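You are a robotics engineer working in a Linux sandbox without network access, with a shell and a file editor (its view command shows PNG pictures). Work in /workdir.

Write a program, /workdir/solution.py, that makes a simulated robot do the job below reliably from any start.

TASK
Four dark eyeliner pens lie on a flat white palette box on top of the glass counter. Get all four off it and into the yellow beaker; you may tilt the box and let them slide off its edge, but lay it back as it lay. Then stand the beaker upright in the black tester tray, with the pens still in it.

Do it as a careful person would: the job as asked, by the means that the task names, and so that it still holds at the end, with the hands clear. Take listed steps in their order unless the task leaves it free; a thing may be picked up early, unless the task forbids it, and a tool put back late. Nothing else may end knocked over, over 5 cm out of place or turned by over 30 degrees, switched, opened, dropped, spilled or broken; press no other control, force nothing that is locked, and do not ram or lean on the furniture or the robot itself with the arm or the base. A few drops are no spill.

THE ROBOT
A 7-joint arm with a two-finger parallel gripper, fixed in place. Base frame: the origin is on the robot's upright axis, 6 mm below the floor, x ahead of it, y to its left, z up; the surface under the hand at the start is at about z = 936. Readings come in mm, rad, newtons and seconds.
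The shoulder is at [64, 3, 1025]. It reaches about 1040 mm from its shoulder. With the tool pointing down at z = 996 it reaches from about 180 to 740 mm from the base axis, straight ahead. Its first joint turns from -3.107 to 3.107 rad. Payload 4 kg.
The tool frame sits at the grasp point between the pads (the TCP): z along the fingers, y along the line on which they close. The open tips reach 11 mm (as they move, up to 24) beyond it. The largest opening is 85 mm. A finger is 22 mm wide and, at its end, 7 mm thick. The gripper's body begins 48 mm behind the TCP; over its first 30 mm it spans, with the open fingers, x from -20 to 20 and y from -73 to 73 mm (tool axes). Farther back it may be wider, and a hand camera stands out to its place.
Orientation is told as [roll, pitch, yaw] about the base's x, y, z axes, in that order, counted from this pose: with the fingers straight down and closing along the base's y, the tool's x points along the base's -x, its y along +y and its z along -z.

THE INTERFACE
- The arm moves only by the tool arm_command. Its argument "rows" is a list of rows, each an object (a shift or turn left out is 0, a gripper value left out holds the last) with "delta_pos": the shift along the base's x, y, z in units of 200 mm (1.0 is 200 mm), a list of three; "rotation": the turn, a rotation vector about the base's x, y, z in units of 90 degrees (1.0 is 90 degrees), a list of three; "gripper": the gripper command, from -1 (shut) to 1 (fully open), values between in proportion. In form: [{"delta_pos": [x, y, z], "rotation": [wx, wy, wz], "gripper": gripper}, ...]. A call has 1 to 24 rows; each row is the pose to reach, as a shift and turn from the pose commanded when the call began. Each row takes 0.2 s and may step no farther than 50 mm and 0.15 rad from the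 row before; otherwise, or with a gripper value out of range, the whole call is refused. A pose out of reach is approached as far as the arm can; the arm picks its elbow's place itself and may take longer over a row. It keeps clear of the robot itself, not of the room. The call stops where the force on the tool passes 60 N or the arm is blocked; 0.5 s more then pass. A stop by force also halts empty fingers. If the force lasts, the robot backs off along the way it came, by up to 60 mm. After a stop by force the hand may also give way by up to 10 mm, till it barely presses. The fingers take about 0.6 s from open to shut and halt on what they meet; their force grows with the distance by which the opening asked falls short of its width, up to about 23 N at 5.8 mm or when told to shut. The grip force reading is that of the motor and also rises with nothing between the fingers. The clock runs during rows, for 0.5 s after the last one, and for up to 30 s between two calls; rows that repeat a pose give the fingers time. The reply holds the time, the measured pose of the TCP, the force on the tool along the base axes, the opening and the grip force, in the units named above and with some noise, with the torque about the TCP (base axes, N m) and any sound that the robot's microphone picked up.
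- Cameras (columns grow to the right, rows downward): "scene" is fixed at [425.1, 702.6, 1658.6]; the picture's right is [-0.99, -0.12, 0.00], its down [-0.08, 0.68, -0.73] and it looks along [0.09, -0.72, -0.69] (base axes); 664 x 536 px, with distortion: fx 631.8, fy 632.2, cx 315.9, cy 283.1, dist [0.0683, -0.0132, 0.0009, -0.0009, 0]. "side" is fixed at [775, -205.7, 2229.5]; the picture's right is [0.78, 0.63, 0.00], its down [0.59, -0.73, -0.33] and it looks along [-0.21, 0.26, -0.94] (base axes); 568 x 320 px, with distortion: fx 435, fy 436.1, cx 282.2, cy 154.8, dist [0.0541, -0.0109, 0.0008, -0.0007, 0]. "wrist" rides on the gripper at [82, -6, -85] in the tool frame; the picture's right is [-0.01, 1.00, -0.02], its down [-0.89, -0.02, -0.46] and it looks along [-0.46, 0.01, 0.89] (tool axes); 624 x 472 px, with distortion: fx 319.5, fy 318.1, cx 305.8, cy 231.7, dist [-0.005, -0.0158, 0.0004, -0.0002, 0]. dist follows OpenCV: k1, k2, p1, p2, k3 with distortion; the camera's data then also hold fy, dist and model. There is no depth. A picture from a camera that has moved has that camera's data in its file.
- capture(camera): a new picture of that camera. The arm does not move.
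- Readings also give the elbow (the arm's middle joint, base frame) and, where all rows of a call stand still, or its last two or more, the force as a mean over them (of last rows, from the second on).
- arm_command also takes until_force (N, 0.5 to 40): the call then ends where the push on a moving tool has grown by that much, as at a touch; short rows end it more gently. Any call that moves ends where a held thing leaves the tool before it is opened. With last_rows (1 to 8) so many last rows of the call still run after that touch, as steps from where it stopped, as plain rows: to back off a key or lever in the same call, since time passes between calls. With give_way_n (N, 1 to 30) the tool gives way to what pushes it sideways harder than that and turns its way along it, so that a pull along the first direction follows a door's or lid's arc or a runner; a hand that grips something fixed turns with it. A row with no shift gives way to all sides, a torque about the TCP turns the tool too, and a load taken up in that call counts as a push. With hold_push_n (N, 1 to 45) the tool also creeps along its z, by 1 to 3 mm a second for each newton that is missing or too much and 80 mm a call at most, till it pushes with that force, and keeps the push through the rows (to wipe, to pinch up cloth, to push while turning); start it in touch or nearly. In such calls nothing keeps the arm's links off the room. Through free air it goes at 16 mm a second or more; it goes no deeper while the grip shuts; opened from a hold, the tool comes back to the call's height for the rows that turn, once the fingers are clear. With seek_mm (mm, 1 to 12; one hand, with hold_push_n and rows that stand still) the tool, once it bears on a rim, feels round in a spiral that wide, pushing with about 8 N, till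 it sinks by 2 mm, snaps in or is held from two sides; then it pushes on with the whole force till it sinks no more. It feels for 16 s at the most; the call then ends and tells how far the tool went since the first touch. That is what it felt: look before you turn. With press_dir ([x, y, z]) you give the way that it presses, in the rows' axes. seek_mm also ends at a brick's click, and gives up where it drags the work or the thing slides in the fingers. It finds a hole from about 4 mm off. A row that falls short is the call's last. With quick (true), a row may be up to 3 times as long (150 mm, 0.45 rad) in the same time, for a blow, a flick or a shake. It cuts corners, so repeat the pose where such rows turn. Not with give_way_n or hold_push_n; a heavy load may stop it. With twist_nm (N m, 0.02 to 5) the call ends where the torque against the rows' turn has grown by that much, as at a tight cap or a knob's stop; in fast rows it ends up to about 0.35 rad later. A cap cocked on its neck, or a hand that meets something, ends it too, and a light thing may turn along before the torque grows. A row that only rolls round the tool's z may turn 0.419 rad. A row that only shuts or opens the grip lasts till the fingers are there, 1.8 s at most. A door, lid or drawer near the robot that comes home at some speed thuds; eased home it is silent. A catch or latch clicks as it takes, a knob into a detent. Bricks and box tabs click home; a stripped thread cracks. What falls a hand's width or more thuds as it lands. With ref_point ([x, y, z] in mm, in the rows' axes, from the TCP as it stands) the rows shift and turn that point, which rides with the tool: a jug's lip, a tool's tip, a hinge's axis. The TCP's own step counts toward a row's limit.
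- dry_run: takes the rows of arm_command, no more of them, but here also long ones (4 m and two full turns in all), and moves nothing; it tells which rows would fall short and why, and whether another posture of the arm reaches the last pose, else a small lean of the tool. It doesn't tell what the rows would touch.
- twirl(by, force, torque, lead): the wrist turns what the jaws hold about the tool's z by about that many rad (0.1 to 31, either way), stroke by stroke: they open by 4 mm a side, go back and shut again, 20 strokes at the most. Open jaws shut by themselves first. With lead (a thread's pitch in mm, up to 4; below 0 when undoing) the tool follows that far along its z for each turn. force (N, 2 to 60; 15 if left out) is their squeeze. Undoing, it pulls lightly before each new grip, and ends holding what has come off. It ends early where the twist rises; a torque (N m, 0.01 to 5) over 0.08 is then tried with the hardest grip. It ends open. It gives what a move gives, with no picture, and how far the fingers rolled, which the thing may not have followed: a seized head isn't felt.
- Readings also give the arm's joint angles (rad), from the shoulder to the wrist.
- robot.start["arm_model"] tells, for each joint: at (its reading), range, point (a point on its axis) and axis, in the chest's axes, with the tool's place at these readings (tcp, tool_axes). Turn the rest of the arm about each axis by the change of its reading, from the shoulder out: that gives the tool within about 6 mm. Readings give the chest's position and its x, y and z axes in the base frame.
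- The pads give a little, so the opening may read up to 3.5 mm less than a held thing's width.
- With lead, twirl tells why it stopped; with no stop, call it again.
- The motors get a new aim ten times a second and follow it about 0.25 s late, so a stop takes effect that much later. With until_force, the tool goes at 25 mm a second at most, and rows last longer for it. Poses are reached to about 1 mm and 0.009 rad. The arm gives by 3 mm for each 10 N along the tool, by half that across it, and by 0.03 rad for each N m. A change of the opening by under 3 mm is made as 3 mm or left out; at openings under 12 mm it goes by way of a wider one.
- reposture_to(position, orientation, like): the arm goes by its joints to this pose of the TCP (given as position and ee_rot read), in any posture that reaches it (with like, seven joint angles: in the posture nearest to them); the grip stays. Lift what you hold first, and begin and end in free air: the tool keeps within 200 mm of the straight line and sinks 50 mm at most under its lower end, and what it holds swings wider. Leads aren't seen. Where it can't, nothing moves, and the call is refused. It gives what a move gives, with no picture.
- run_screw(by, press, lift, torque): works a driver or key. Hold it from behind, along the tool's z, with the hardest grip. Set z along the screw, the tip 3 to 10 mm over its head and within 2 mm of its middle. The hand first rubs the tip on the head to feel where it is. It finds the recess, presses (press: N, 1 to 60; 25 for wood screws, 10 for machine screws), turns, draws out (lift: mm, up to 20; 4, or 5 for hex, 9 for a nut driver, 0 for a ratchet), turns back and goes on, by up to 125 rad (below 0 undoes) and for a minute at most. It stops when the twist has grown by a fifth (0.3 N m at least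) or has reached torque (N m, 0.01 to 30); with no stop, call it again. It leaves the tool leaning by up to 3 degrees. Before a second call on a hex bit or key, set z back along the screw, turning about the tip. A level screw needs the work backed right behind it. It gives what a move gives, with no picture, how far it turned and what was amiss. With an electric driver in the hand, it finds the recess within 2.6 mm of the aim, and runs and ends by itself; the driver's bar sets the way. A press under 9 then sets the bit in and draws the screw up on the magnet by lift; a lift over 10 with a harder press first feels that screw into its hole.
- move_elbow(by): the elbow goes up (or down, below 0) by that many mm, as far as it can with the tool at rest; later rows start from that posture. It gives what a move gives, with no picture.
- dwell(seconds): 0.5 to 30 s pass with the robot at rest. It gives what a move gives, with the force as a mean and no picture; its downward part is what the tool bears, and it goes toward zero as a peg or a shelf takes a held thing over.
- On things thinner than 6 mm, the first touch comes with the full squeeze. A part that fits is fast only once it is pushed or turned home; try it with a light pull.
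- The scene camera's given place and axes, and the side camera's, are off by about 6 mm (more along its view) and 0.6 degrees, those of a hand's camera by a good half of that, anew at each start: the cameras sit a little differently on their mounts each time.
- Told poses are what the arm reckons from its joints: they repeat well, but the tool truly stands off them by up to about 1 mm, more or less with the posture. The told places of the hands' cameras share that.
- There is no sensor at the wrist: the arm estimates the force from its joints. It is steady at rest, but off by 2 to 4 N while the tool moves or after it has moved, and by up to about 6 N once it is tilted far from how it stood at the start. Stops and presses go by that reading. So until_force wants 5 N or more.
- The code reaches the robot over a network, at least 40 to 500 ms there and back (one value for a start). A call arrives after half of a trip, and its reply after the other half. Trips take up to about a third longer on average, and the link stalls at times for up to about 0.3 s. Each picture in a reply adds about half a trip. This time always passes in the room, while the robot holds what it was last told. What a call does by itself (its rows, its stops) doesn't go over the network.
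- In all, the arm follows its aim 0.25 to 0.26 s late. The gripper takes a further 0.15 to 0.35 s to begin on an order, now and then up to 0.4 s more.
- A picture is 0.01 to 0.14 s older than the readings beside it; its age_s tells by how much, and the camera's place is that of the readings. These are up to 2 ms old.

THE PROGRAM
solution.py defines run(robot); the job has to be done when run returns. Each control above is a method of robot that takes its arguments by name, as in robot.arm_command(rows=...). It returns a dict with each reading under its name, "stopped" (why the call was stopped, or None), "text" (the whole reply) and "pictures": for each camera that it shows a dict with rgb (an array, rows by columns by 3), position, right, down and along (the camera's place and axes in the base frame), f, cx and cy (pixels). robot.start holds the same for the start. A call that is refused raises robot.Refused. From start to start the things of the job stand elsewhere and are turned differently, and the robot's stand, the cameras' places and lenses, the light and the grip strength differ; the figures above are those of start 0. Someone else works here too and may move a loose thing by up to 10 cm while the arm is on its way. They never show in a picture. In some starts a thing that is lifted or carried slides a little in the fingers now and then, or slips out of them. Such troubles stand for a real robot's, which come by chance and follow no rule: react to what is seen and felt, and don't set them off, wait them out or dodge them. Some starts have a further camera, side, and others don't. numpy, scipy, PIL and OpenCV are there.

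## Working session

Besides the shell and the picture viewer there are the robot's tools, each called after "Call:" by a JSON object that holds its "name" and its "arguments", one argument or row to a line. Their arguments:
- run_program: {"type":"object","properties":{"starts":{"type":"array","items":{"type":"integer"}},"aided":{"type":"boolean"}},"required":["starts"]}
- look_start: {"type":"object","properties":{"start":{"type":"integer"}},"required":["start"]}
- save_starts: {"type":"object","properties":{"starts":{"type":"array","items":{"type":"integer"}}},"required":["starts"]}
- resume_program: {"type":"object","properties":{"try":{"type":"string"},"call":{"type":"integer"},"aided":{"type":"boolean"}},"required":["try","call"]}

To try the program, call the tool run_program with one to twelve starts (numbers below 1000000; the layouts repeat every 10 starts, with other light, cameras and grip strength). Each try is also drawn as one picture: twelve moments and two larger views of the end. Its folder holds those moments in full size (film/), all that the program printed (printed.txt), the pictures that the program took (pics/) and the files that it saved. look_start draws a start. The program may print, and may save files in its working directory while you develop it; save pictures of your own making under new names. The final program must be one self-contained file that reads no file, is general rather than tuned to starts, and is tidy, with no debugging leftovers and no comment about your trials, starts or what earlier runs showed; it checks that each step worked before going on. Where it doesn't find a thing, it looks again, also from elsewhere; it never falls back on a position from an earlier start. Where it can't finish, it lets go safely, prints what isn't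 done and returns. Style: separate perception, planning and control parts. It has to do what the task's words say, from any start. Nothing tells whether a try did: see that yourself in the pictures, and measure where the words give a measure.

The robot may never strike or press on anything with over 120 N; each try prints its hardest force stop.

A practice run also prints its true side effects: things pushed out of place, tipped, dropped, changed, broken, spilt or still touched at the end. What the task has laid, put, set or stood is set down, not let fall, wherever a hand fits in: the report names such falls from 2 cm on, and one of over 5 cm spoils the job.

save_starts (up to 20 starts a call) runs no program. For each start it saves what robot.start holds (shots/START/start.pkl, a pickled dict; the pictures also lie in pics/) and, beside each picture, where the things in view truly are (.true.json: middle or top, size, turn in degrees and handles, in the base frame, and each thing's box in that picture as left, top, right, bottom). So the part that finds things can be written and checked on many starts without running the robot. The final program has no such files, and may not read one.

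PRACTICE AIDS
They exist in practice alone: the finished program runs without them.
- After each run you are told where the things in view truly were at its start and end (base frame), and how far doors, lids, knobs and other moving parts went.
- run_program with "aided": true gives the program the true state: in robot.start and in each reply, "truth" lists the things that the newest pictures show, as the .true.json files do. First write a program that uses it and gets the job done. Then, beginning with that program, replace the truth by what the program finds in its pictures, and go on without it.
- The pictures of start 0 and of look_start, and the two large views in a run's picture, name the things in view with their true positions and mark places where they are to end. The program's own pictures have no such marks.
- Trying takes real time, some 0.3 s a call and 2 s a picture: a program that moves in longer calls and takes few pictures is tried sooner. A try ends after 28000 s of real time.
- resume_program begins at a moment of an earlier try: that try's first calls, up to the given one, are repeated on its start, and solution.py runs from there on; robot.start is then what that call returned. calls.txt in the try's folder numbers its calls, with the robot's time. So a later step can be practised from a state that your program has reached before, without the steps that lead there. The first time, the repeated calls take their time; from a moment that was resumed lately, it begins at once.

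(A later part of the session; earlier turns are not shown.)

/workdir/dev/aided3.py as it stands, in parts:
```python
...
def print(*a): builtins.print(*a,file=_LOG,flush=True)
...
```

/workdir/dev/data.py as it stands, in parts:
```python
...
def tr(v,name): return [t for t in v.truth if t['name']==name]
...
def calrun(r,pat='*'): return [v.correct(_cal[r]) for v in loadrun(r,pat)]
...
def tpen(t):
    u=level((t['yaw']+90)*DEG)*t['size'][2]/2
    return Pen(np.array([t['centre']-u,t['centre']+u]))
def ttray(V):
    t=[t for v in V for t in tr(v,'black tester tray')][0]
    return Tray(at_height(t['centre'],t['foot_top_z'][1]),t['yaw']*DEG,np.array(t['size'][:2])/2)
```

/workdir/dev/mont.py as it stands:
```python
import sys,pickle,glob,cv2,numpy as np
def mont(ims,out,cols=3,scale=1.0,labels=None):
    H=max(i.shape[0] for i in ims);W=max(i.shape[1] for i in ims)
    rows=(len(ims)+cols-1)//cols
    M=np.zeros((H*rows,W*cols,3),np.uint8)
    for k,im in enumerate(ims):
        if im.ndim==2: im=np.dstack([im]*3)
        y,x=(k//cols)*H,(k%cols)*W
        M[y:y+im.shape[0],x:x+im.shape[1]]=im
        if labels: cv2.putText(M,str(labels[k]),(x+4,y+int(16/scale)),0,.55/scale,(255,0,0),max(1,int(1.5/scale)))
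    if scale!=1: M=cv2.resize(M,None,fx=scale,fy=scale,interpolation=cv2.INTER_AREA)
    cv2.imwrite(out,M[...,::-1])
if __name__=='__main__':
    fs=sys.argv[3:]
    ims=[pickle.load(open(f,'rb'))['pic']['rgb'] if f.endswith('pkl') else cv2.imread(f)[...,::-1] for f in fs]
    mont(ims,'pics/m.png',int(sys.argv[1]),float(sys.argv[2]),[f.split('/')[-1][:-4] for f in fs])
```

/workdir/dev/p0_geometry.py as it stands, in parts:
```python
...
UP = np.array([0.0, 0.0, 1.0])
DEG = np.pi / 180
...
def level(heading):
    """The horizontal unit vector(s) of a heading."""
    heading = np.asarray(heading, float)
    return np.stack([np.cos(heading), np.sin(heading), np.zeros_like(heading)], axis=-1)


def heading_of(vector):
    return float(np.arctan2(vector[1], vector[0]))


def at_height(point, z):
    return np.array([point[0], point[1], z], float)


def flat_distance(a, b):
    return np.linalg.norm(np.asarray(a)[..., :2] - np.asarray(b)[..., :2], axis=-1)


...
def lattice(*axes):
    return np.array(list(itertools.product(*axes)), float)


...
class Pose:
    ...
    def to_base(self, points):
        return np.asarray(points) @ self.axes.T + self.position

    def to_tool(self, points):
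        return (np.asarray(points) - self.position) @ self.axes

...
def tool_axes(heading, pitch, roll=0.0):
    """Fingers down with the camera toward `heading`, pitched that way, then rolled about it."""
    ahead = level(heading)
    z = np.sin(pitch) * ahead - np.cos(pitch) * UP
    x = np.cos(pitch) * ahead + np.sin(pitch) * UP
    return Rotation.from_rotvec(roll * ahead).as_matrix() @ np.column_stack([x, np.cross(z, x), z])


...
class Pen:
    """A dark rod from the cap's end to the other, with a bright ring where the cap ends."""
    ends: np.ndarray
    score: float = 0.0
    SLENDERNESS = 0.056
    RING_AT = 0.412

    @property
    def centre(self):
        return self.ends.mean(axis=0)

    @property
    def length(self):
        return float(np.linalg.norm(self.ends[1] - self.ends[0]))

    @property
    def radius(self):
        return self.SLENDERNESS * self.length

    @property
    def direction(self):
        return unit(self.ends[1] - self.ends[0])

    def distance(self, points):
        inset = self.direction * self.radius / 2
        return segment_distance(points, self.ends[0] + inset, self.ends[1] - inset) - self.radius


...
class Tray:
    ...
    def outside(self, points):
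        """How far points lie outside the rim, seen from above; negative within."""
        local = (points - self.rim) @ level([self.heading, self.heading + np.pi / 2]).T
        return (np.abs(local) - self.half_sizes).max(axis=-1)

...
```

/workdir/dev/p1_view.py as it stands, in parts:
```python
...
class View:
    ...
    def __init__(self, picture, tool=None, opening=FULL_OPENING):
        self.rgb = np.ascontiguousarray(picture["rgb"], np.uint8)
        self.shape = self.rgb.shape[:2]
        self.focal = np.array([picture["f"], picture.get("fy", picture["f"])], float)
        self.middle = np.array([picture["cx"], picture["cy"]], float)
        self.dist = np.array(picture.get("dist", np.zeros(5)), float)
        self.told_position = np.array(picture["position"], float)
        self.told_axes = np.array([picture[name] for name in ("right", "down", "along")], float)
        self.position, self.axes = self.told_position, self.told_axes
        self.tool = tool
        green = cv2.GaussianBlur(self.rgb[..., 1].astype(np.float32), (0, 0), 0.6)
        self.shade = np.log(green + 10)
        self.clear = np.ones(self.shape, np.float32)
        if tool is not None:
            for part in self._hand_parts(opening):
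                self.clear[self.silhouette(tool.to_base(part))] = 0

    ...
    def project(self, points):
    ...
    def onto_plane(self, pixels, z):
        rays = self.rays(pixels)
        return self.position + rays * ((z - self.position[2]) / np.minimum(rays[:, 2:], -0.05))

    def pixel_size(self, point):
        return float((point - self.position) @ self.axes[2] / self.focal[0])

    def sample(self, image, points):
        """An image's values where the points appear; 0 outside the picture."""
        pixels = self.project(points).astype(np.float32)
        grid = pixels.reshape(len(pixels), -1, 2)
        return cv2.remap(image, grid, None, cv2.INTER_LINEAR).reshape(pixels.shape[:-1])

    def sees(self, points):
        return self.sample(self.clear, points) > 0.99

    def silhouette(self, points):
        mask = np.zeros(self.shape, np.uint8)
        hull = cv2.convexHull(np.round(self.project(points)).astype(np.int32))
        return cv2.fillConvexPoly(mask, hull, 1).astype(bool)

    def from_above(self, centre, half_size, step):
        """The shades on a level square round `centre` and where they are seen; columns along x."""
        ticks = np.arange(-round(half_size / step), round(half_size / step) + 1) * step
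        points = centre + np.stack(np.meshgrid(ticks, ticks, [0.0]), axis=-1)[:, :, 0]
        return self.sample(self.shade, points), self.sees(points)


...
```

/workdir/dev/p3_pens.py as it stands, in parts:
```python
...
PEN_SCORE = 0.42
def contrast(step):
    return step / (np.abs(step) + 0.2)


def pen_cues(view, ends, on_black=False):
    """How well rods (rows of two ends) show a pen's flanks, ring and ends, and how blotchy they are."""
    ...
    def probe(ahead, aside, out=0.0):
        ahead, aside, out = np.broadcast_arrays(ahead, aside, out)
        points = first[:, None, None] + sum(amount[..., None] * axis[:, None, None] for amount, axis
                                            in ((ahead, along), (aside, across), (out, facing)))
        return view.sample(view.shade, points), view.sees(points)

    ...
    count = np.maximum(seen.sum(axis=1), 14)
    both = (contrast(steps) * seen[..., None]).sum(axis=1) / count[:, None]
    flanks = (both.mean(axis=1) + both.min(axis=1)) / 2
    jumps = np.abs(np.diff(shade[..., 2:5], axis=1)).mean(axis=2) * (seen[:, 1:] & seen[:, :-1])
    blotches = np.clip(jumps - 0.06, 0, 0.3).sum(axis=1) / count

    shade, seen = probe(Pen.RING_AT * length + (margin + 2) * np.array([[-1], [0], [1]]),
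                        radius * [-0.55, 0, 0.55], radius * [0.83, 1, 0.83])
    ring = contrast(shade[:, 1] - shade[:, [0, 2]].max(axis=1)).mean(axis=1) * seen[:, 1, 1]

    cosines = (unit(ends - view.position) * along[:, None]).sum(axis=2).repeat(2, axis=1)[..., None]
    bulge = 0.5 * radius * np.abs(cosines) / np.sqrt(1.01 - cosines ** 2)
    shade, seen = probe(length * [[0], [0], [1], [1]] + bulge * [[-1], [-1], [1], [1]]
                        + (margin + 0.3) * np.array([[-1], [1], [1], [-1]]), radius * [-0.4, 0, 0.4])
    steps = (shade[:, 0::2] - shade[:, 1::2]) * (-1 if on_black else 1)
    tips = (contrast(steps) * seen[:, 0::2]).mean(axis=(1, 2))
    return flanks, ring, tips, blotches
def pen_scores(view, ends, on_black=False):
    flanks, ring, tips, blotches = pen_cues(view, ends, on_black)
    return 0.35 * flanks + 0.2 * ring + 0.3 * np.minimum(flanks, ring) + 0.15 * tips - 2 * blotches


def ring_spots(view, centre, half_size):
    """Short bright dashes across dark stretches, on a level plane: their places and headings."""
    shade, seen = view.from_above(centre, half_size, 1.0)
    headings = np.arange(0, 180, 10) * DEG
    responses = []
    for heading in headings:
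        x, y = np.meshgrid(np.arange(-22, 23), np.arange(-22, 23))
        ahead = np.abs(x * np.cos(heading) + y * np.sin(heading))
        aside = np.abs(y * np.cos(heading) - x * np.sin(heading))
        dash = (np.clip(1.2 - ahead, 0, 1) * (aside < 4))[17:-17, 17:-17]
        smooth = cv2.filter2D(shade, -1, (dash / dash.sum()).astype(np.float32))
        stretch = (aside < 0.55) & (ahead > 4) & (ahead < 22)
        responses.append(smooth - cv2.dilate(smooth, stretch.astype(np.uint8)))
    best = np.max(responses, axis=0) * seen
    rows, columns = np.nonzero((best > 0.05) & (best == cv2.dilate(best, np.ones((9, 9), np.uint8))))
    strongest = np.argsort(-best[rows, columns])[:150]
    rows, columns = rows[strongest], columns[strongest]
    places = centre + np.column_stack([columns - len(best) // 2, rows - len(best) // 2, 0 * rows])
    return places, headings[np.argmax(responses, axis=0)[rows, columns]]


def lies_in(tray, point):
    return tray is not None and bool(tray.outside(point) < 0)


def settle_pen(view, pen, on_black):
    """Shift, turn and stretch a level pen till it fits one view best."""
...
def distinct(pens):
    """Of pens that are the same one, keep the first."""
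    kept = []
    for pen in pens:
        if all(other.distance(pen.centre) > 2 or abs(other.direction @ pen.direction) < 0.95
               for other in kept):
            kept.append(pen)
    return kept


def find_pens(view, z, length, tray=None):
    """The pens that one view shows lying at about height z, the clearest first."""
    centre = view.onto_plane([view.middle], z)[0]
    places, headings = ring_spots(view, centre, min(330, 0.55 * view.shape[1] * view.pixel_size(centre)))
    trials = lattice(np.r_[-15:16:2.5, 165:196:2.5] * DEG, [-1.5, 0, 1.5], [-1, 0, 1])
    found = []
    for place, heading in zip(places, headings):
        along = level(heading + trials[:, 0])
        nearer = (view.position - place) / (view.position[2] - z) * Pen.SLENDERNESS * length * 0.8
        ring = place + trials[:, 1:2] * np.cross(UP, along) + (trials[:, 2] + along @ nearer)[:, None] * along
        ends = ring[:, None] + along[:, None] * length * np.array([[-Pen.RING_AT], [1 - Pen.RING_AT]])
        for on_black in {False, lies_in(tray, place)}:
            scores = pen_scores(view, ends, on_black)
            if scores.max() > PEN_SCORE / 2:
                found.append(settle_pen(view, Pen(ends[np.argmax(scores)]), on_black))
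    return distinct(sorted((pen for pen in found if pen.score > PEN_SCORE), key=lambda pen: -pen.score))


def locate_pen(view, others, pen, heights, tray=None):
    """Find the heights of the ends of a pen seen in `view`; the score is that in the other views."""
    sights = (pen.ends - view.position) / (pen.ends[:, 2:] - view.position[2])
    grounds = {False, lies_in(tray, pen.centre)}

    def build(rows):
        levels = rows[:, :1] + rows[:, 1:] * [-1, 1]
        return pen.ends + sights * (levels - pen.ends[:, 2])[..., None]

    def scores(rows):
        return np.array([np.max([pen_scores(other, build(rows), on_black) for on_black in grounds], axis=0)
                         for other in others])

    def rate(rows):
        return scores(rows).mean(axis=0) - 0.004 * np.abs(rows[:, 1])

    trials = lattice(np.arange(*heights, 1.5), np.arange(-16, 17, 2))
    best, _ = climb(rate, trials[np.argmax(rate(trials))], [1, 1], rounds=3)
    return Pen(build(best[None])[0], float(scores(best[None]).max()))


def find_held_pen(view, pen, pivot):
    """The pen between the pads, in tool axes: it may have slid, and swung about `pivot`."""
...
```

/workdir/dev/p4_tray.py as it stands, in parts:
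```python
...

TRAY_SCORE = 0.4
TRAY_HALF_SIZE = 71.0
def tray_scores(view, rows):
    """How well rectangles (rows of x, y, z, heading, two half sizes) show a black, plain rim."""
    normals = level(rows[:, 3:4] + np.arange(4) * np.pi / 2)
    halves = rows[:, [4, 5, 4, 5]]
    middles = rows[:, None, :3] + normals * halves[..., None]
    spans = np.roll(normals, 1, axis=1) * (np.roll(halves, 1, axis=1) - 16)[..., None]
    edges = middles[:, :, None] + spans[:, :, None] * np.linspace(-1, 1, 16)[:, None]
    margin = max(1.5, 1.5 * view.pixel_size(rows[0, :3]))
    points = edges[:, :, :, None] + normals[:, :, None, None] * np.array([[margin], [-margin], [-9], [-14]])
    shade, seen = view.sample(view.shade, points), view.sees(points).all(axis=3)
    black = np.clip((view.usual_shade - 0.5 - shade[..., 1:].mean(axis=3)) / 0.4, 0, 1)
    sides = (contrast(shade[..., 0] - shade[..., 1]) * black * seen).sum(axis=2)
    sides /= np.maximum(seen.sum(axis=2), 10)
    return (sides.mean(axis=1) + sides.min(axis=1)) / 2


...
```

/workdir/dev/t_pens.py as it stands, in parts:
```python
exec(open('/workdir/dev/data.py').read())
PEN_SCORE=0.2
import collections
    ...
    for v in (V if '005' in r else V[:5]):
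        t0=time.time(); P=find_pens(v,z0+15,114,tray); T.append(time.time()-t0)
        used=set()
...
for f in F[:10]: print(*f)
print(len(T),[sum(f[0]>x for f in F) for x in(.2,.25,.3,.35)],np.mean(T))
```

View /workdir/pics/m.png

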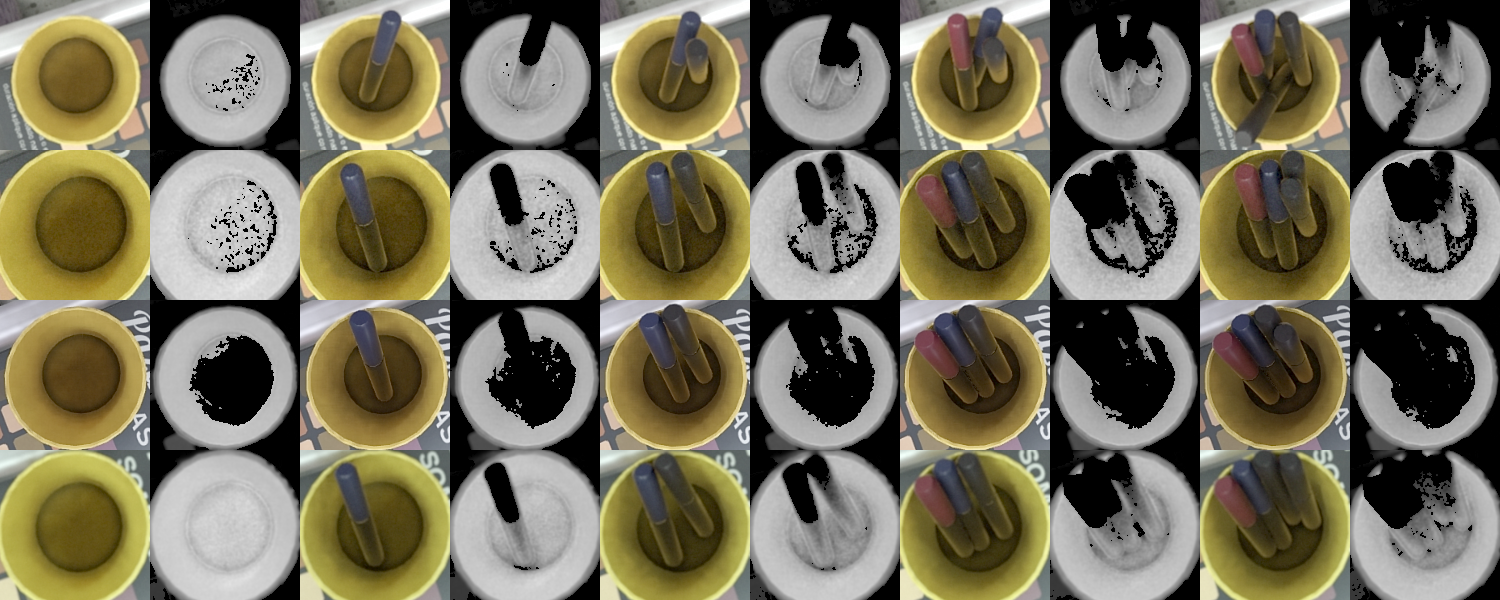

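```bash
cd /workdir; python3 dev/mont.py 5 0.5 $(for r in 0 8; do ls runs/004_start$r/c3[0-9]_*.pkl | grep -v "c33\|c35"; done)
```

```text
(no output)
```

View /workdir/pics/m.png

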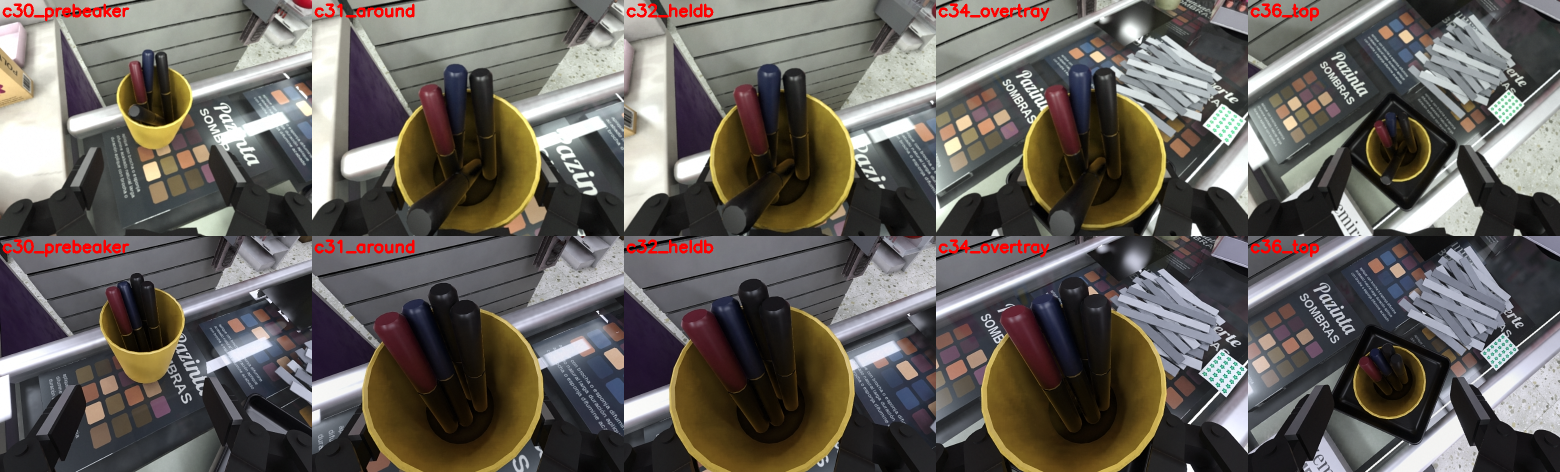

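```bash
cd /workdir; python3 - <<'EOF'
p='/workdir/dev/p3_pens.py'; s=open(p).read()
a=s.index('def find_pens'); b=s.index('def locate_pen')
s=s[:a]+'''def find_pens(view, z, tray=None, near=None):
    """The pens that a view shows lying at about height z, or just those near a place."""
    centre = view.onto_plane([view.middle], z)[0] if near is None else at_height(near, z)
    half_size = min(330, 0.55 * view.shape[1] * view.pixel_size(centre)) if near is None else 45
    trials = lattice(np.arange(-15, 16, 2.5) * DEG, [-1.5, 0, 1.5], [-1, 0, 1])
    from_ring = Pen.USUAL_LENGTH * np.array([[-Pen.RING_AT], [1 - Pen.RING_AT]])
    found = []
    for place, heading in zip(*ring_spots(view, centre, half_size)):
        parallax = 5.0 * (view.position - place) / (view.position[2] - z)
        for way, on_black in itertools.product((heading, heading + np.pi), grounds_at(tray, place)):
            along = level(way + trials[:, 0])
            ring = (place + trials[:, 1:2] * np.cross(UP, along)
                    + (trials[:, 2] + along @ parallax)[:, None] * along)
            ends = ring[:, None] + along[:, None] * from_ring
            scores = pen_scores(view, ends, on_black)
            if scores.max() > PEN_SCORE / 2:
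                found.append(settle_pen(view, Pen(ends[np.argmax(scores)]), on_black))
    return distinct([pen for pen in found if pen.score > PEN_SCORE])


'''+s[b:]
s=s.replace('''def lies_in(tray, point):
    return tray is not None and bool(tray.outside(point) < 0)
''','''def grounds_at(tray, point):
    """Whether a pen there may lie on black: within the tray, unless glare lightens its floor."""
    return (False, True) if tray is not None and tray.outside(point) < 0 else (False,)
''')
s=s.replace("grounds = {False, lies_in(tray, pen.centre)}","grounds = grounds_at(tray, pen.centre)")
s=s.replace('''    """Of pens that are the same one, keep the first."""
    kept = []
    for pen in pens:''','''    """Of pens that are the same one, keep the clearest; the clearest of all comes first."""
    kept = []
    for pen in sorted(pens, key=lambda pen: -pen.score):''')
open(p,'w').write(s)
p='/workdir/dev/p0_geometry.py'; s=open(p).read()
s=s.replace("    SLENDERNESS = 0.056\n","    USUAL_LENGTH = 113.0\n    SLENDERNESS = 0.056\n")
open(p,'w').write(s)
p='/workdir/dev/t_pens.py'; s=open(p).read()
s=s.replace("find_pens(v,z0+15,114,tray)","find_pens(v,z0+15,tray)").replace("PEN_SCORE=0.2","PEN_SCORE=0.35\nlies_in=lambda t,p: t.outside(p)<0").replace("(.2,.25,.3,.35)","(.35,.4,.45,.5)")
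open(p,'w').write(s)
EOF
cat > dev/t_held.py <<'EOF'
exec(open('/workdir/dev/data.py').read())
E=[];H=[]
for r in sorted(glob.glob('runs/004*')):
    V=calrun(r); tray=ttray(V); z0=tr(V[0],'staff beaker')[0]['foot_top_z'][0]
    box=None
    for v in V:
        if v.name.endswith('box'): box=v
        if v.name.endswith('_pre'):
            t=min(map(tpen,tr(v,'eyeliner')),key=lambda p:abs(v.tool.to_tool(p.centre)[1])+abs(p.centre[2]-z0-24))
            P=find_pens(v,z0+15,tray,t.centre)
            if not P: print('none',r,v.name); continue
            p=min(P,key=lambda p:flat_distance(p.centre,t.centre))
            q=locate_pen(v,[box],p,(z0-5,z0+50),tray)
            A=np.array([t.direction,np.cross(UP,t.direction),UP])
            E.append(np.r_[A@(q.ends[0]-t.ends[0]),A@(q.ends[1]-t.ends[1]),p.score*100,q.score*100])
        if v.name.endswith('held') or v.name.endswith('preins'):
            ts=[t for t in tr(v,'eyeliner') if np.linalg.norm(v.tool.to_tool(t['centre'])-[33,0,41])<20]
            if not ts: continue
            t=ts[0]; L=t['size'][2]; R=tool_axes(0,30*DEG); u=R.T@level(0)
            G=np.array([-11,0,24.])+R.T@UP*5.5+u*3
            pen=Pen(np.array([G-u*16,G+u*(L-16)]))
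            t0=time.time(); h=find_held_pen(v,pen,G); dt=time.time()-t0
            c=v.tool.to_tool(t['centre']); n=np.cross(u,[0,1,0])
            H.append(np.r_[v.name.endswith('held'),(c-pen.centre)@u,(c-pen.centre)@n,(h.centre-pen.centre)@u,(h.centre-pen.centre)@n,np.arctan2(h.direction[2],h.direction[0])/DEG,h.score*100])
E=np.array(E);H=np.array(H)
print(E.mean(0),E.std(0),E.min(0),E.max(0),sep='\n')
for k in (1,0):
    a=H[H[:,0]==k]; d=np.c_[a[:,3:5]-a[:,1:3],a[:,5:]]; print(k,d.mean(0),d.std(0),d.min(0),d.max(0))
print(H[np.argsort(-np.abs(H[:,2]))[:6]],dt)
EOF
(timeout 570 python3 dev/t_pens.py > /tmp/o1 &) ; timeout 550 python3 dev/t_held.py; sleep 120; cat /tmp/o1
```

```text
[-0.3 -1.7  1.1  0.7 -1.7  1.3 73.5 72.7]
[ 1.6  8.1  4.1  3.   7.8  7.1  2.5 16.5]
[ -2.5 -39.4  -5.   -9.4 -38.9 -25.7  65.2  -1.4]
[ 8.2  1.4 18.1 14.   1.8 32.9 77.8 80. ]
1 [-0.1 -1.4 28.1 94.3] [0.6 0.6 0.9 6. ] [-1.7 -2.5 26.  83.9] [  1.1   0.2  30.2 102.4]
0 [ 0.1 -1.  28.7 90.7] [1.9 1.3 1.6 5.6] [-1.2 -2.4 26.7 78.4] [10.8  6.2 36.2 99.3]
[[ 0.   0.4  1.6 -0.7 -0.3 29.5 92.2]
 [ 0.   0.6  1.5 -0.2 -0.7 29.  95.3]
 [ 0.  -0.7  1.5  0.2  1.3 31.8 87.2]
 [ 1.   0.   1.4  0.1 -0.4 29.4 85.2]
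 [ 0.  -0.7  1.2  0.5  0.1 30.1 85.5]
 [ 0.   0.4 -1.1 -0.1 -1.1 28.5 94.1]] 0.19687986373901367
```

```bash
cd /workdir; sed -i 's/^            E.append(\(.*\))$/            E.append(\1)\n            if np.abs(E[-1][:6]).max()>7: print(r,v.name,E[-1],len(P))/' dev/t_held.py; timeout 550 python3 dev/t_held.py | head -20; sleep 60; cat /tmp/o1
```

```text
runs/004_start11 c10_pre [ 8.2 -0.1 18.1 -9.4  1.1 32.9 69.8 -1.4] 2
runs/004_start11 c11_pre [ -0.8  -1.5  -2.5  14.   -1.6 -25.7  72.2  -1.1] 2
runs/004_start11 c29_pre [ 1.4  0.3  6.2 -1.3 -1.9  7.2 72.7 78.7] 1
runs/004_start3 c11_pre [ -0.2 -39.4   2.6  -0.1 -38.9   2.   65.2  76.9] 1
runs/004_start4 c11_pre [ -0.6 -37.6   5.9  -0.5 -35.4   3.4  65.2  76.5] 1
runs/004_start4 c29_pre [-0.3  0.1  7.  -2.6 -1.2  7.9 73.7 79. ] 1
runs/004_start8 c23_pre [ 1.1  0.4  9.  -2.3 -1.   8.9 73.2 79.3] 1
[-0.3 -1.7  1.1  0.7 -1.7  1.3 73.5 72.7]
[ 1.6  8.1  4.1  3.   7.8  7.1  2.5 16.5]
[ -2.5 -39.4  -5.   -9.4 -38.9 -25.7  65.2  -1.4]
[ 8.2  1.4 18.1 14.   1.8 32.9 77.8 80. ]
1 [-0.1 -1.4 28.1 94.3] [0.6 0.6 0.9 6. ] [-1.7 -2.5 26.  83.9] [  1.1   0.2  30.2 102.4]
0 [ 0.1 -1.  28.7 90.7] [1.9 1.3 1.6 5.6] [-1.2 -2.4 26.7 78.4] [10.8  6.2 36.2 99.3]
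[[ 0.   0.4  1.6 -0.7 -0.3 29.5 92.2]
 [ 0.   0.6  1.5 -0.2 -0.7 29.  95.3]
 [ 0.  -0.7  1.5  0.2  1.3 31.8 87.2]
 [ 1.   0.   1.4  0.1 -0.4 29.4 85.2]
 [ 0.  -0.7  1.2  0.5  0.1 30.1 85.5]
 [ 0.   0.4 -1.1 -0.1 -1.1 28.5 94.1]] 0.19615387916564941
('box', 'box') 40 [72 73 73 74 74 74 74 75 75] 77
('box', 'close') 9 [61 67 67 70 71 72 72 74 77] 71
('box', 'pre') 31 [ 0 43 49 54 56 62 62 62 63] 67
('box', 'ref0') 20 [71 71 75 76 76 77 77 77 77] 78
('box', 'ref2') 7 [ 0 48 73 76 77 79 79] 76
('box', 'stray') 6 [58 61 66 72 73 77] 69
('box', 'surve') 60 [71 71 72 72 72 74 74 75 75] 78
('box', 'tray') 4 [51 73 74 76] 74
('glass', 'close') 71 [ 0  0  0  0  0  0  0 43 44] 67
('glass', 'stray') 35 [ 0  0 42 42 43 44 48 50 53] 63
('glass', 'tray') 11 [46 48 60 60 65 67 68 69 72] 67
('tray', 'close') 17 [ 0  0  0  0  0 67 67 69 69] 69
('tray', 'stray') 11 [ 0  0 63 64 67 67 68 69 72] 67
('tray', 'tray') 5 [ 0  0 73 76 76] 73
0.66 005_start28 c16_close1 [702. 211.] False [7.2 8.5 3.9 0.2]
0.59 005_start28 c04_ref2 [483. 255.] False [7.1 8.1 3.2 0.4]
0.58 005_start27 c06_stray1 [568.  35.] True [-4.1  8.1 -3.4  0.3]
0.57 005_start28 c07_stray2 [556. 353.] False [5.7 7.  4.5 0. ]
0.57 005_start28 c11_close0 [551. 356.] False [5.7 7.4 4.5 0.1]
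0.54 005_start28 c12_close1 [553. 358.] False [5.5 7.3 3.9 0.1]
0.53 005_start28 c06_stray1 [571. 327.] False [5.9 7.1 2.3 0.2]
0.53 004_start3 c04_box [483.  60.] False [6.5 7.8 4.3 0.5]
0.51 005_start28 c05_stray0 [557. 346.] False [4.9 7.4 3.6 0. ]
0.5 005_start23 c14_close1 [622. -76.] False [4.8 6.8 3.5 0. ]
130 [52, 23, 13, 9] 1.379643253179697
```

```bash
cd /workdir; cat > dev/t_pens2.py <<'EOF'
exec(open('/workdir/dev/data.py').read())
PEN_SCORE=0.35
M=[];F=[]
def crop(v,c,pens):
    im=(255*(v.rgb/255.)**0.6).astype(np.uint8); im=cv2.resize(im,None,fx=2,fy=2)
    for q in pens:
        e=(v.project(q.ends)*2+.5).astype(int); cv2.circle(im,tuple(e[0]),4,(255,0,0),-1); cv2.circle(im,tuple(e[1]),4,(0,255,0),-1)
    px=v.project(c[None])[0]*2; s=int(2*150/v.pixel_size(c))
    return cv2.resize(cv2.getRectSubPix(im,(s,s),tuple(map(float,px))),(190,190),interpolation=cv2.INTER_AREA)
for r in sorted(glob.glob('runs/005*')):
    V=calrun(r); tray=ttray(V); z0=tr(V[0],'staff beaker')[0]['foot_top_z'][0]
    for v in V[3:]:
        P=find_pens(v,z0+15,tray); used=set()
        for t in tr(v,'eyeliner'):
            p=tpen(t); c=v.onto_plane(v.project(p.centre[None]),z0+15)[0]
            m=[i for i,q in enumerate(P) if flat_distance(q.centre,c)<9]; used|=set(m)
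            if v.sees(np.linspace(*p.ends,10)).mean()>=0.9 and not m: M.append((crop(v,c,P),'M'+r[-2:]+v.name[:3]+' %d'%t['tilt']))
        F+=[(crop(v,q.centre,[q]),'F'+r[-2:]+v.name[:3]+' %.2f'%q.score) for i,q in enumerate(P) if i not in used and q.score>.42]
A=M+F
mont([a[0] for a in A],'pics/m.png',8,1.0,[a[1] for a in A])
EOF
timeout 550 python3 dev/t_pens2.py
```

```text
(no output)
```

View /workdir/pics/m.png

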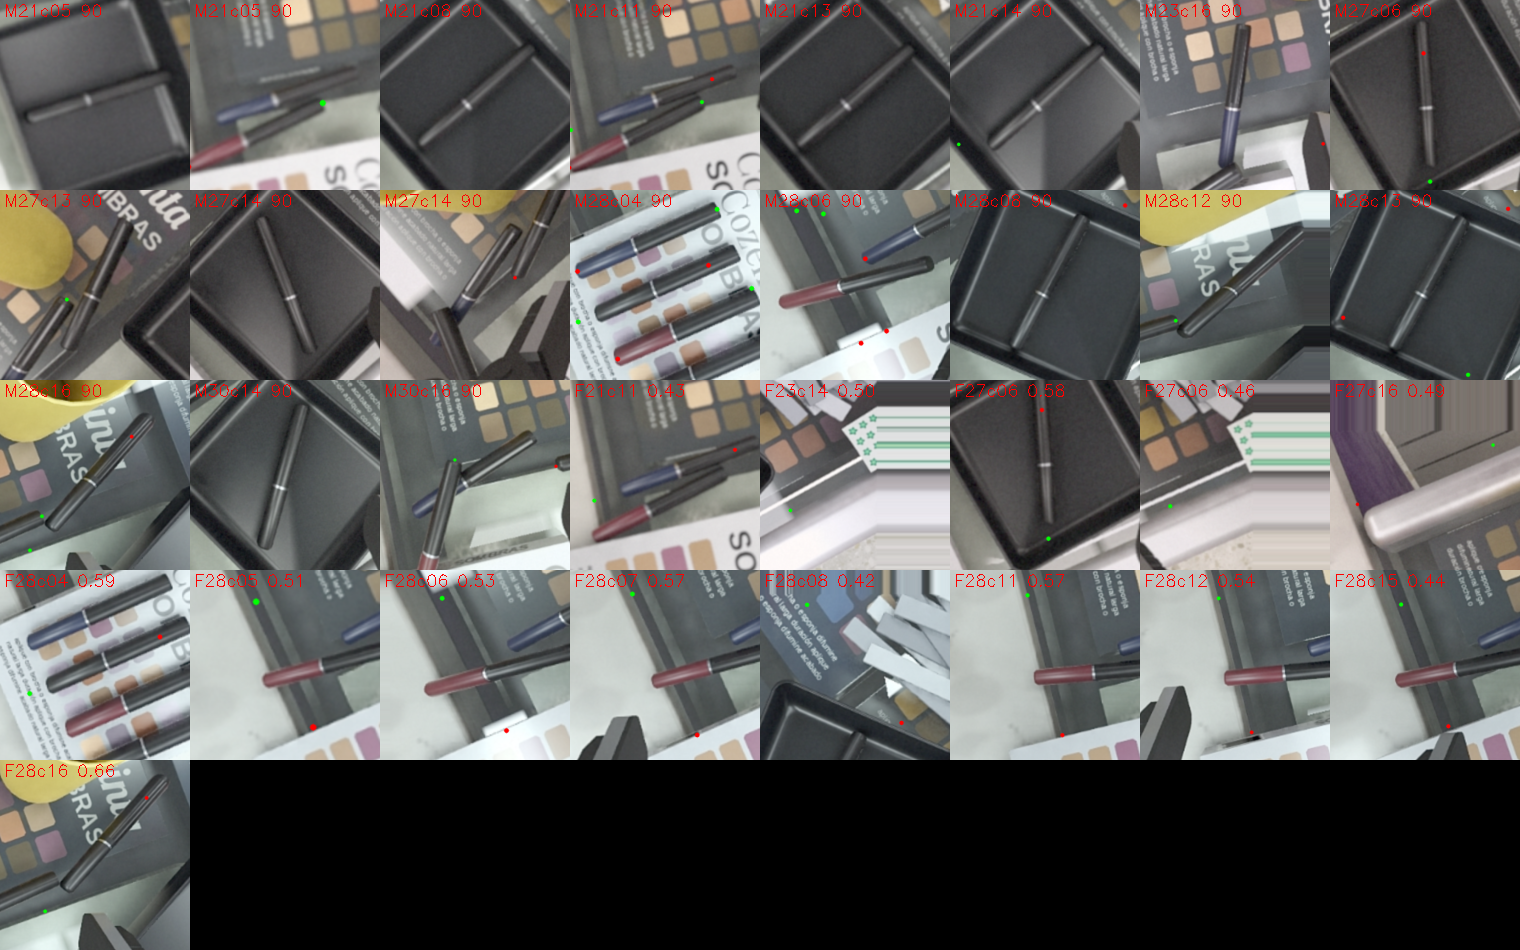

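```bash
cd /workdir; cat > dev/t_pens3.py <<'EOF'
exec(open('/workdir/dev/data.py').read())
PEN_SCORE=0.35
for r,cs in {'21':'05 08 11 13 14','23':'16','27':'06 13 14','28':'04 06 08 12 13 16','30':'14 16'}.items():
    r='runs/005_start'+r
    V=calrun(r); tray=ttray(V); z0=tr(V[0],'staff beaker')[0]['foot_top_z'][0]
    for v in V:
        if v.name[1:3] not in cs.split(): continue
        P=find_pens(v,z0+15,tray)
        for t in tr(v,'eyeliner'):
            p=tpen(t); c=v.onto_plane(v.project(p.centre[None]),z0+15)[0]
            if v.sees(np.linspace(*p.ends,10)).mean()<0.9 or [q for q in P if flat_distance(q.centre,c)<9]: continue
            e=v.onto_plane(v.project(p.ends),z0+15)
            b,g=max(((settle_pen(v,Pen(x),g),g) for x in (e,e[::-1]) for g in grounds_at(tray,c)),key=lambda a:a[0].score)
            ring=b.ends[0]+b.direction*b.length*Pen.RING_AT
            pl,hd=ring_spots(v,ring,45); k=np.argmin(flat_distance(pl,ring)) if len(pl) else None
            print(r[-2:],v.name,g,'%.2f L%.0f'%(b.score,b.length),np.ravel(pen_cues(v,b.ends[None],g))*10,None if k is None else (round(flat_distance(pl[k],ring),1),round((hd[k]-heading_of(b.direction))/DEG+90)%180-90))
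EOF
timeout 550 python3 dev/t_pens3.py
```

```text
21 c05_stray0 True 0.62 L113 [6.  7.4 6.5 0. ] (np.float64(3.2), 44)
21 c05_stray0 False 0.43 L126 [4.4 7.6 1.9 0.1] (np.float64(1.0), -48)
21 c08_tray True 0.74 L116 [7.4 8.2 7.7 0.1] (np.float64(1.4), -46)
21 c11_close0 False 0.56 L118 [6.  8.1 3.3 0.2] (np.float64(1.0), -17)
21 c13_close0 True 0.75 L116 [7.4 8.3 7.6 0.1] (np.float64(1.0), 14)
21 c14_close1 True 0.71 L113 [7.6 8.  6.2 0.2] (np.float64(1.0), -6)
23 c16_close1 False 0.66 L113 [7.7 8.1 5.5 0.4] (np.float64(2.0), -26)
27 c06_stray1 True 0.75 L111 [7.9 8.3 6.6 0.1] (np.float64(0.0), -21)
27 c13_close0 False 0.72 L111 [7.2 8.3 7.1 0.1] (np.float64(1.0), 25)
27 c14_close1 True 0.72 L110 [7.9 8.  5.8 0.2] (np.float64(1.4), -21)
27 c14_close1 False 0.36 L109 [5.2 7.8 4.  1. ] (np.float64(4.5), 4)
28 c04_ref2 False 0.80 L120 [8.1 8.5 8.7 0.2] (np.float64(4.2), -2)
28 c06_stray1 False 0.71 L114 [7.  7.9 8.2 0.1] (np.float64(3.6), -83)
28 c08_tray True 0.69 L114 [7.  8.2 8.  0.2] (np.float64(2.0), -67)
28 c12_close1 False 0.70 L115 [7.  8.4 6.4 0.1] (np.float64(3.6), 9)
28 c13_close0 True 0.72 L115 [6.9 8.2 8.3 0.1] (np.float64(2.2), -67)
28 c16_close1 False 0.63 L116 [7.5 8.5 0.6 0.2] (np.float64(2.2), 19)
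30 c14_close1 True 0.72 L110 [7.7 7.8 5.4 0.1] (np.float64(1.4), -6)
30 c16_close1 False 0.41 L113 [5.7 6.2 4.9 0.8] (np.float64(2.2), 3)
```

```bash
cd /workdir; python3 - <<'EOF'
p='/workdir/dev/p3_pens.py'; s=open(p).read()
a=s.index('def find_pens'); b=s.index('def locate_pen')
s=s[:a]+'''def pens_through(view, ring, on_black):
    """The two likeliest pens with their ring near a place, one for each way round."""
    def build(rows):
        along = level(rows[:, 0])
        places = ring + rows[:, 1:2] * np.cross(UP, along) + rows[:, 2:] * along
        return places[:, None] + along[:, None] * Pen.USUAL_LENGTH * (np.array([[0], [1]]) - Pen.RING_AT)

    trials = lattice(np.arange(0, 360, 3) * DEG, [-2, 0, 2], [0])
    flanks, _, _, blotches = pen_cues(view, build(trials), on_black)
    if (flanks - blotches).max() < 0.25:
        return
    heading = trials[np.argmax(flanks - blotches), 0]
    for way in (heading, heading + np.pi):
        rods = build(lattice(way + np.arange(-3, 4, 1.5) * DEG, np.arange(-3, 4), np.arange(-4, 5)))
        scores = pen_scores(view, rods, on_black)
        if scores.max() > 0.7 * PEN_SCORE:
            yield settle_pen(view, Pen(rods[np.argmax(scores)]), on_black)


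def find_pens(view, z, tray=None, near=None):
    """The pens that a view shows lying at about height z, or just those near a place."""
    centre = view.onto_plane([view.middle], z)[0] if near is None else at_height(near, z)
    half_size = min(330, 0.55 * view.shape[1] * view.pixel_size(centre)) if near is None else 45
    return distinct([pen for ring in ring_spots(view, centre + 5 * UP, half_size) - 5 * UP
                     for on_black in grounds_at(tray, ring)
                     for pen in pens_through(view, ring, on_black) if pen.score > PEN_SCORE])


'''+s[b:]
s=s.replace('''    """Short bright dashes across dark stretches, on a level plane: their places and headings."""''','''    """The places of short bright dashes across dark stretches, on a level plane."""''')
s=s.replace('''    headings = np.arange(0, 180, 10) * DEG
    responses = []
    for heading in headings:
        x, y = np.meshgrid(np.arange(-22, 23), np.arange(-22, 23))
''','''    x, y = np.meshgrid(np.arange(-22, 23), np.arange(-22, 23))
    responses = []
    for heading in np.arange(0, 180, 10) * DEG:
''')
s=s.replace('''    places = centre + np.column_stack([columns - len(best) // 2, rows - len(best) // 2, 0 * rows])
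    return places, headings[np.argmax(responses, axis=0)[rows, columns]]
''','''    return centre + np.column_stack([columns - len(best) // 2, rows - len(best) // 2, 0 * rows])
''')
s=s.replace("[:150]","[:110]")
s=s.replace("    ring = contrast(shade[:, 1] - shade[:, [0, 2]].max(axis=1)).mean(axis=1) * seen[:, 1, 1]","    ring = 1.25 * contrast(0.4 * (shade[:, 1] - shade[:, [0, 2]].max(axis=1))).mean(axis=1) * seen[:, 1, 1]")
s=s.replace("        return view.sample(view.shade, points), view.sees(points)","        return view.shades(points)")
open(p,'w').write(s)
p='/workdir/dev/p1_view.py'; s=open(p).read()
s=s.replace('''    def sample(self, image, points):
        """An image's values where the points appear; 0 outside the picture."""
        pixels = self.project(points).astype(np.float32)
        grid = pixels.reshape(len(pixels), -1, 2)
        return cv2.remap(image, grid, None, cv2.INTER_LINEAR).reshape(pixels.shape[:-1])

    def sees(self, points):
        return self.sample(self.clear, points) > 0.99
''','''    def sample(self, image, points):
        """An image's values where the points appear, and whether they are in plain sight."""
        pixels = self.project(points).astype(np.float32)
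        grid = pixels.reshape(len(pixels), -1, 2)
        values, clear = (cv2.remap(layer, grid, None, cv2.INTER_LINEAR).reshape(pixels.shape[:-1])
                         for layer in (image, self.clear))
        return values, clear > 0.99

    def shades(self, points):
        return self.sample(self.shade, points)

    def sees(self, points):
        return self.shades(points)[1]

    def hide(self, points):
        """Take what lies behind a convex body as not seen."""
        self.clear[self.silhouette(points)] = 0
        return self
''')
s=s.replace("                self.clear[self.silhouette(tool.to_base(part))] = 0","                self.hide(tool.to_base(part))")
s=s.replace("        return self.sample(self.shade, points), self.sees(points)","        return self.shades(points)")
open(p,'w').write(s)
p='/workdir/dev/p4_tray.py'; s=open(p).read()
s=s.replace("    shade, seen = view.sample(view.shade, points), view.sees(points).all(axis=3)\n","    shade, seen = view.shades(points)\n    seen = seen.all(axis=3)\n")
s=s.replace("TRAY_SCORE = 0.4","TRAY_SCORE = 0.58")
open(p,'w').write(s)
EOF
timeout 570 python3 dev/t_pens.py
```

```text
('box', 'box') 40 [73 73 73 73 74 74 74 75 75] 76
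('box', 'close') 9 [61 67 67 70 70 72 72 74 77] 70
('box', 'pre') 31 [51 55 55 56 56 57 57 58 60] 66
('box', 'ref0') 20 [69 69 73 74 74 75 75 75 76] 77
('box', 'ref2') 7 [50 52 73 76 77 78 78] 76
('box', 'stray') 6 [57 60 66 72 73 75] 69
('box', 'surve') 60 [69 70 70 71 71 72 72 73 73] 76
('box', 'tray') 4 [51 72 72 73] 72
('glass', 'close') 71 [ 0  0  0 40 42 47 48 48 48] 67
('glass', 'stray') 35 [ 0  0  0  0  0  0  0 42 48] 62
('glass', 'tray') 11 [ 0 45 48 59 60 67 68 68 72] 67
('tray', 'close') 17 [67 67 69 69 70 70 70 71 71] 71
('tray', 'stray') 11 [61 63 66 67 68 69 71 72 72] 69
('tray', 'tray') 5 [69 73 73 76 76] 73
0.66 005_start28 c16_close1 [702. 211.] False [7.2 8.7 3.9 0.2]
0.53 005_start28 c12_close1 [553. 358.] False [5.5 6.7 4.  0.1]
0.53 005_start30 c16_close1 [713. 351.] False [4.9 7.8 8.2 0.1]
0.5 005_start28 c05_stray0 [557. 346.] False [4.7 6.8 3.7 0. ]
0.48 005_start23 c14_close1 [622. -76.] False [4.8 5.8 3.5 0. ]
0.45 005_start28 c02_ref0 [450. 295.] False [4.  8.3 4.1 0.2]
0.44 005_start27 c06_stray1 [ 635. -142.] False [4.8 6.1 0.9 0. ]
0.44 004_start4 c02_tray [ 638. -160.] False [4.9 5.9 0.5 0. ]
0.44 004_start5 c00_survey [ 702. -197.] False [3.8 8.4 3.5 0.1]
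0.42 005_start27 c03_ref1 [ 635. -142.] False [ 4.7  6.1 -0.1  0. ]
130 [50, 11, 5, 3] 1.0924555191626915
```

```bash
cd /workdir; python3 - <<'EOF'
p='/workdir/dev/p3_pens.py'; s=open(p).read()
a=s.index('    trials = lattice(np.arange(0, 360, 3)'); b=s.index('def find_pens')
s=s[:a]+'''    headings = np.arange(0, 180, 3) * DEG
    flanks, _, _, blotches = pen_cues(
        view, build(lattice(np.r_[headings, headings + np.pi], [-3, -1.5, 0, 1.5, 3], [0])), on_black)
    fit = (flanks - blotches).reshape(2, len(headings), -1).max(axis=(0, 2))
    peaks = (fit > max(0.25, 0.7 * fit.max())) & (fit >= np.roll(fit, 1)) & (fit >= np.roll(fit, -1))
    for way in np.r_[headings[peaks], headings[peaks] + np.pi]:
        rods = build(lattice(way + np.arange(-3, 4, 1.5) * DEG, np.arange(-4, 5), np.arange(-4, 5)))
        scores = pen_scores(view, rods, on_black)
        if scores.max() > 0.6 * PEN_SCORE:
            yield settle_pen(view, Pen(rods[np.argmax(scores)]), on_black)


'''+s[b:]
s=s.replace('"""The two likeliest pens with their ring near a place, one for each way round."""','"""The likeliest pens with their ring near a place."""')
open(p,'w').write(s)
EOF
timeout 570 python3 dev/t_pens.py | tail -17
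```

```text
('glass', 'close') 71 [ 0  0 40 42 44 47 48 48 48] 67
('glass', 'stray') 35 [ 0 40 42 42 43 48 49 53 53] 63
('glass', 'tray') 11 [45 48 59 60 65 67 68 68 72] 67
('tray', 'close') 17 [67 67 69 69 70 70 70 71 71] 71
('tray', 'stray') 11 [61 63 66 67 68 69 71 72 72] 69
('tray', 'tray') 5 [69 73 73 76 76] 73
0.66 005_start28 c16_close1 [702. 211.] False [7.2 8.7 3.9 0.2]
0.53 005_start28 c12_close1 [553. 358.] False [5.5 6.7 3.9 0.1]
0.53 005_start30 c16_close1 [713. 351.] False [4.9 7.8 8.2 0.1]
0.5 005_start28 c05_stray0 [557. 346.] False [4.7 6.8 3.7 0. ]
0.48 005_start23 c14_close1 [622. -76.] False [4.8 5.8 3.5 0. ]
0.45 005_start28 c02_ref0 [450. 295.] False [4.  8.3 4.1 0.2]
0.44 005_start27 c06_stray1 [ 635. -142.] False [4.8 6.1 0.9 0. ]
0.44 004_start4 c02_tray [ 638. -160.] False [4.9 5.9 0.5 0. ]
0.44 004_start5 c00_survey [ 702. -197.] False [3.8 8.4 3.5 0.1]
0.42 005_start27 c03_ref1 [ 635. -142.] False [ 4.7  6.1 -0.1  0. ]
130 [58, 13, 5, 3] 1.6892427462797899
```

```bash
cd /workdir; sed -n 1,32p dev/aided3.py | cut -c1-200; cat dev/summ.py
```

```text
_LOG=open('log.txt','w')
import builtins
def print(*a): builtins.print(*a,file=_LOG,flush=True)
def run(robot):
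    try: job(robot)
    except Quit as e: print('QUIT',e)
def job(robot):
    A=Arm(robot)
    W={'pens':[]}
    def upd(r):
        t=r.get('truth')
        if not t: return
        for x in t:
            n=x['name']
            if n in ('staff beaker','black tester tray','price gun') or (n=='eyeshadow palette box' and x['centre'][2]>920):
                if n in W and np.linalg.norm(np.subtract(W[n]['centre'],x['centre']))>2: print('  MOVED',n,W[n]['centre'],x['centre'],x['yaw'],x['tilt'],A.R.T@(x['centre']-A.p))
                W[n]=x
        pens=[x for x in t if x['name']=='eyeliner']
        for x in pens:
            if not any(x['centre']==y['centre'] for y in W['pens']):
                print('  pen',x['centre'],x['yaw'],x['tilt'],'tool',A.R.T@(x['centre']-A.p))
        W['pens']=pens
    A.hook=upd
    upd(robot.start)
    c=np.mean([x['centre'] for x in W['pens']],0); z0=W['staff beaker']['foot_top_z'][0]
    h=D(W['pens'][0]['yaw']+90)
    B=lambda: np.array(W['staff beaker']['centre'])
    T=lambda: np.array(W['black tester tray']['centre'])
    azi=lambda P: np.arctan2(P[1],P[0]-60)
    az=azi(B())
    A.repost(np.r_[(B()-hv(az)*210)[:2],z0+290],frame(az,D(27)),[az,.2,0,1.3,0,1.2,0])
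    A.cap('wrist','survey'); A.cap('scene','survey')
import sys,re
for d in sys.argv[1:]:
    print('==',d)
    import os
    L=open(d+('/log.txt' if os.path.exists(d+'/log.txt') else '/printed.txt')).read().split('\n')
    out=''
    for i,l in enumerate(L):
        k=l.split(' ')[0]
        if l.startswith('touch dz'): out+='\n dz'+l.split()[-1]
        if k in('lift','carry','above','insert') and L[i+1].startswith('  pen'):
            m=max([x for x in L[i+1:i+4] if x.startswith('  pen')],key=lambda x:float(x.split(',')[2].split(']')[0]))
            out+=f" {k[:2]}:{m.split(']')[1].split()[1]}"+re.sub(r'\.\d*','',m.split('tool')[1]).replace('  ',' ')
        if k=='insert' and 'stopped' in l: out+=' STOP z'+l.split(']')[0].split()[-1]
        if 'LOST' in l or 'QUIT' in l or 'heard' in l or 'reach' in l or 'Trace' in l: out+='\n !! '+l[:20]+' ... '+l[-150:]
        if 'MOVED' in l and not L[i-1].startswith(('mv','setd','grip')): out+='\n !! '+L[i-1][:16]+l[:100]
    print(out)
```

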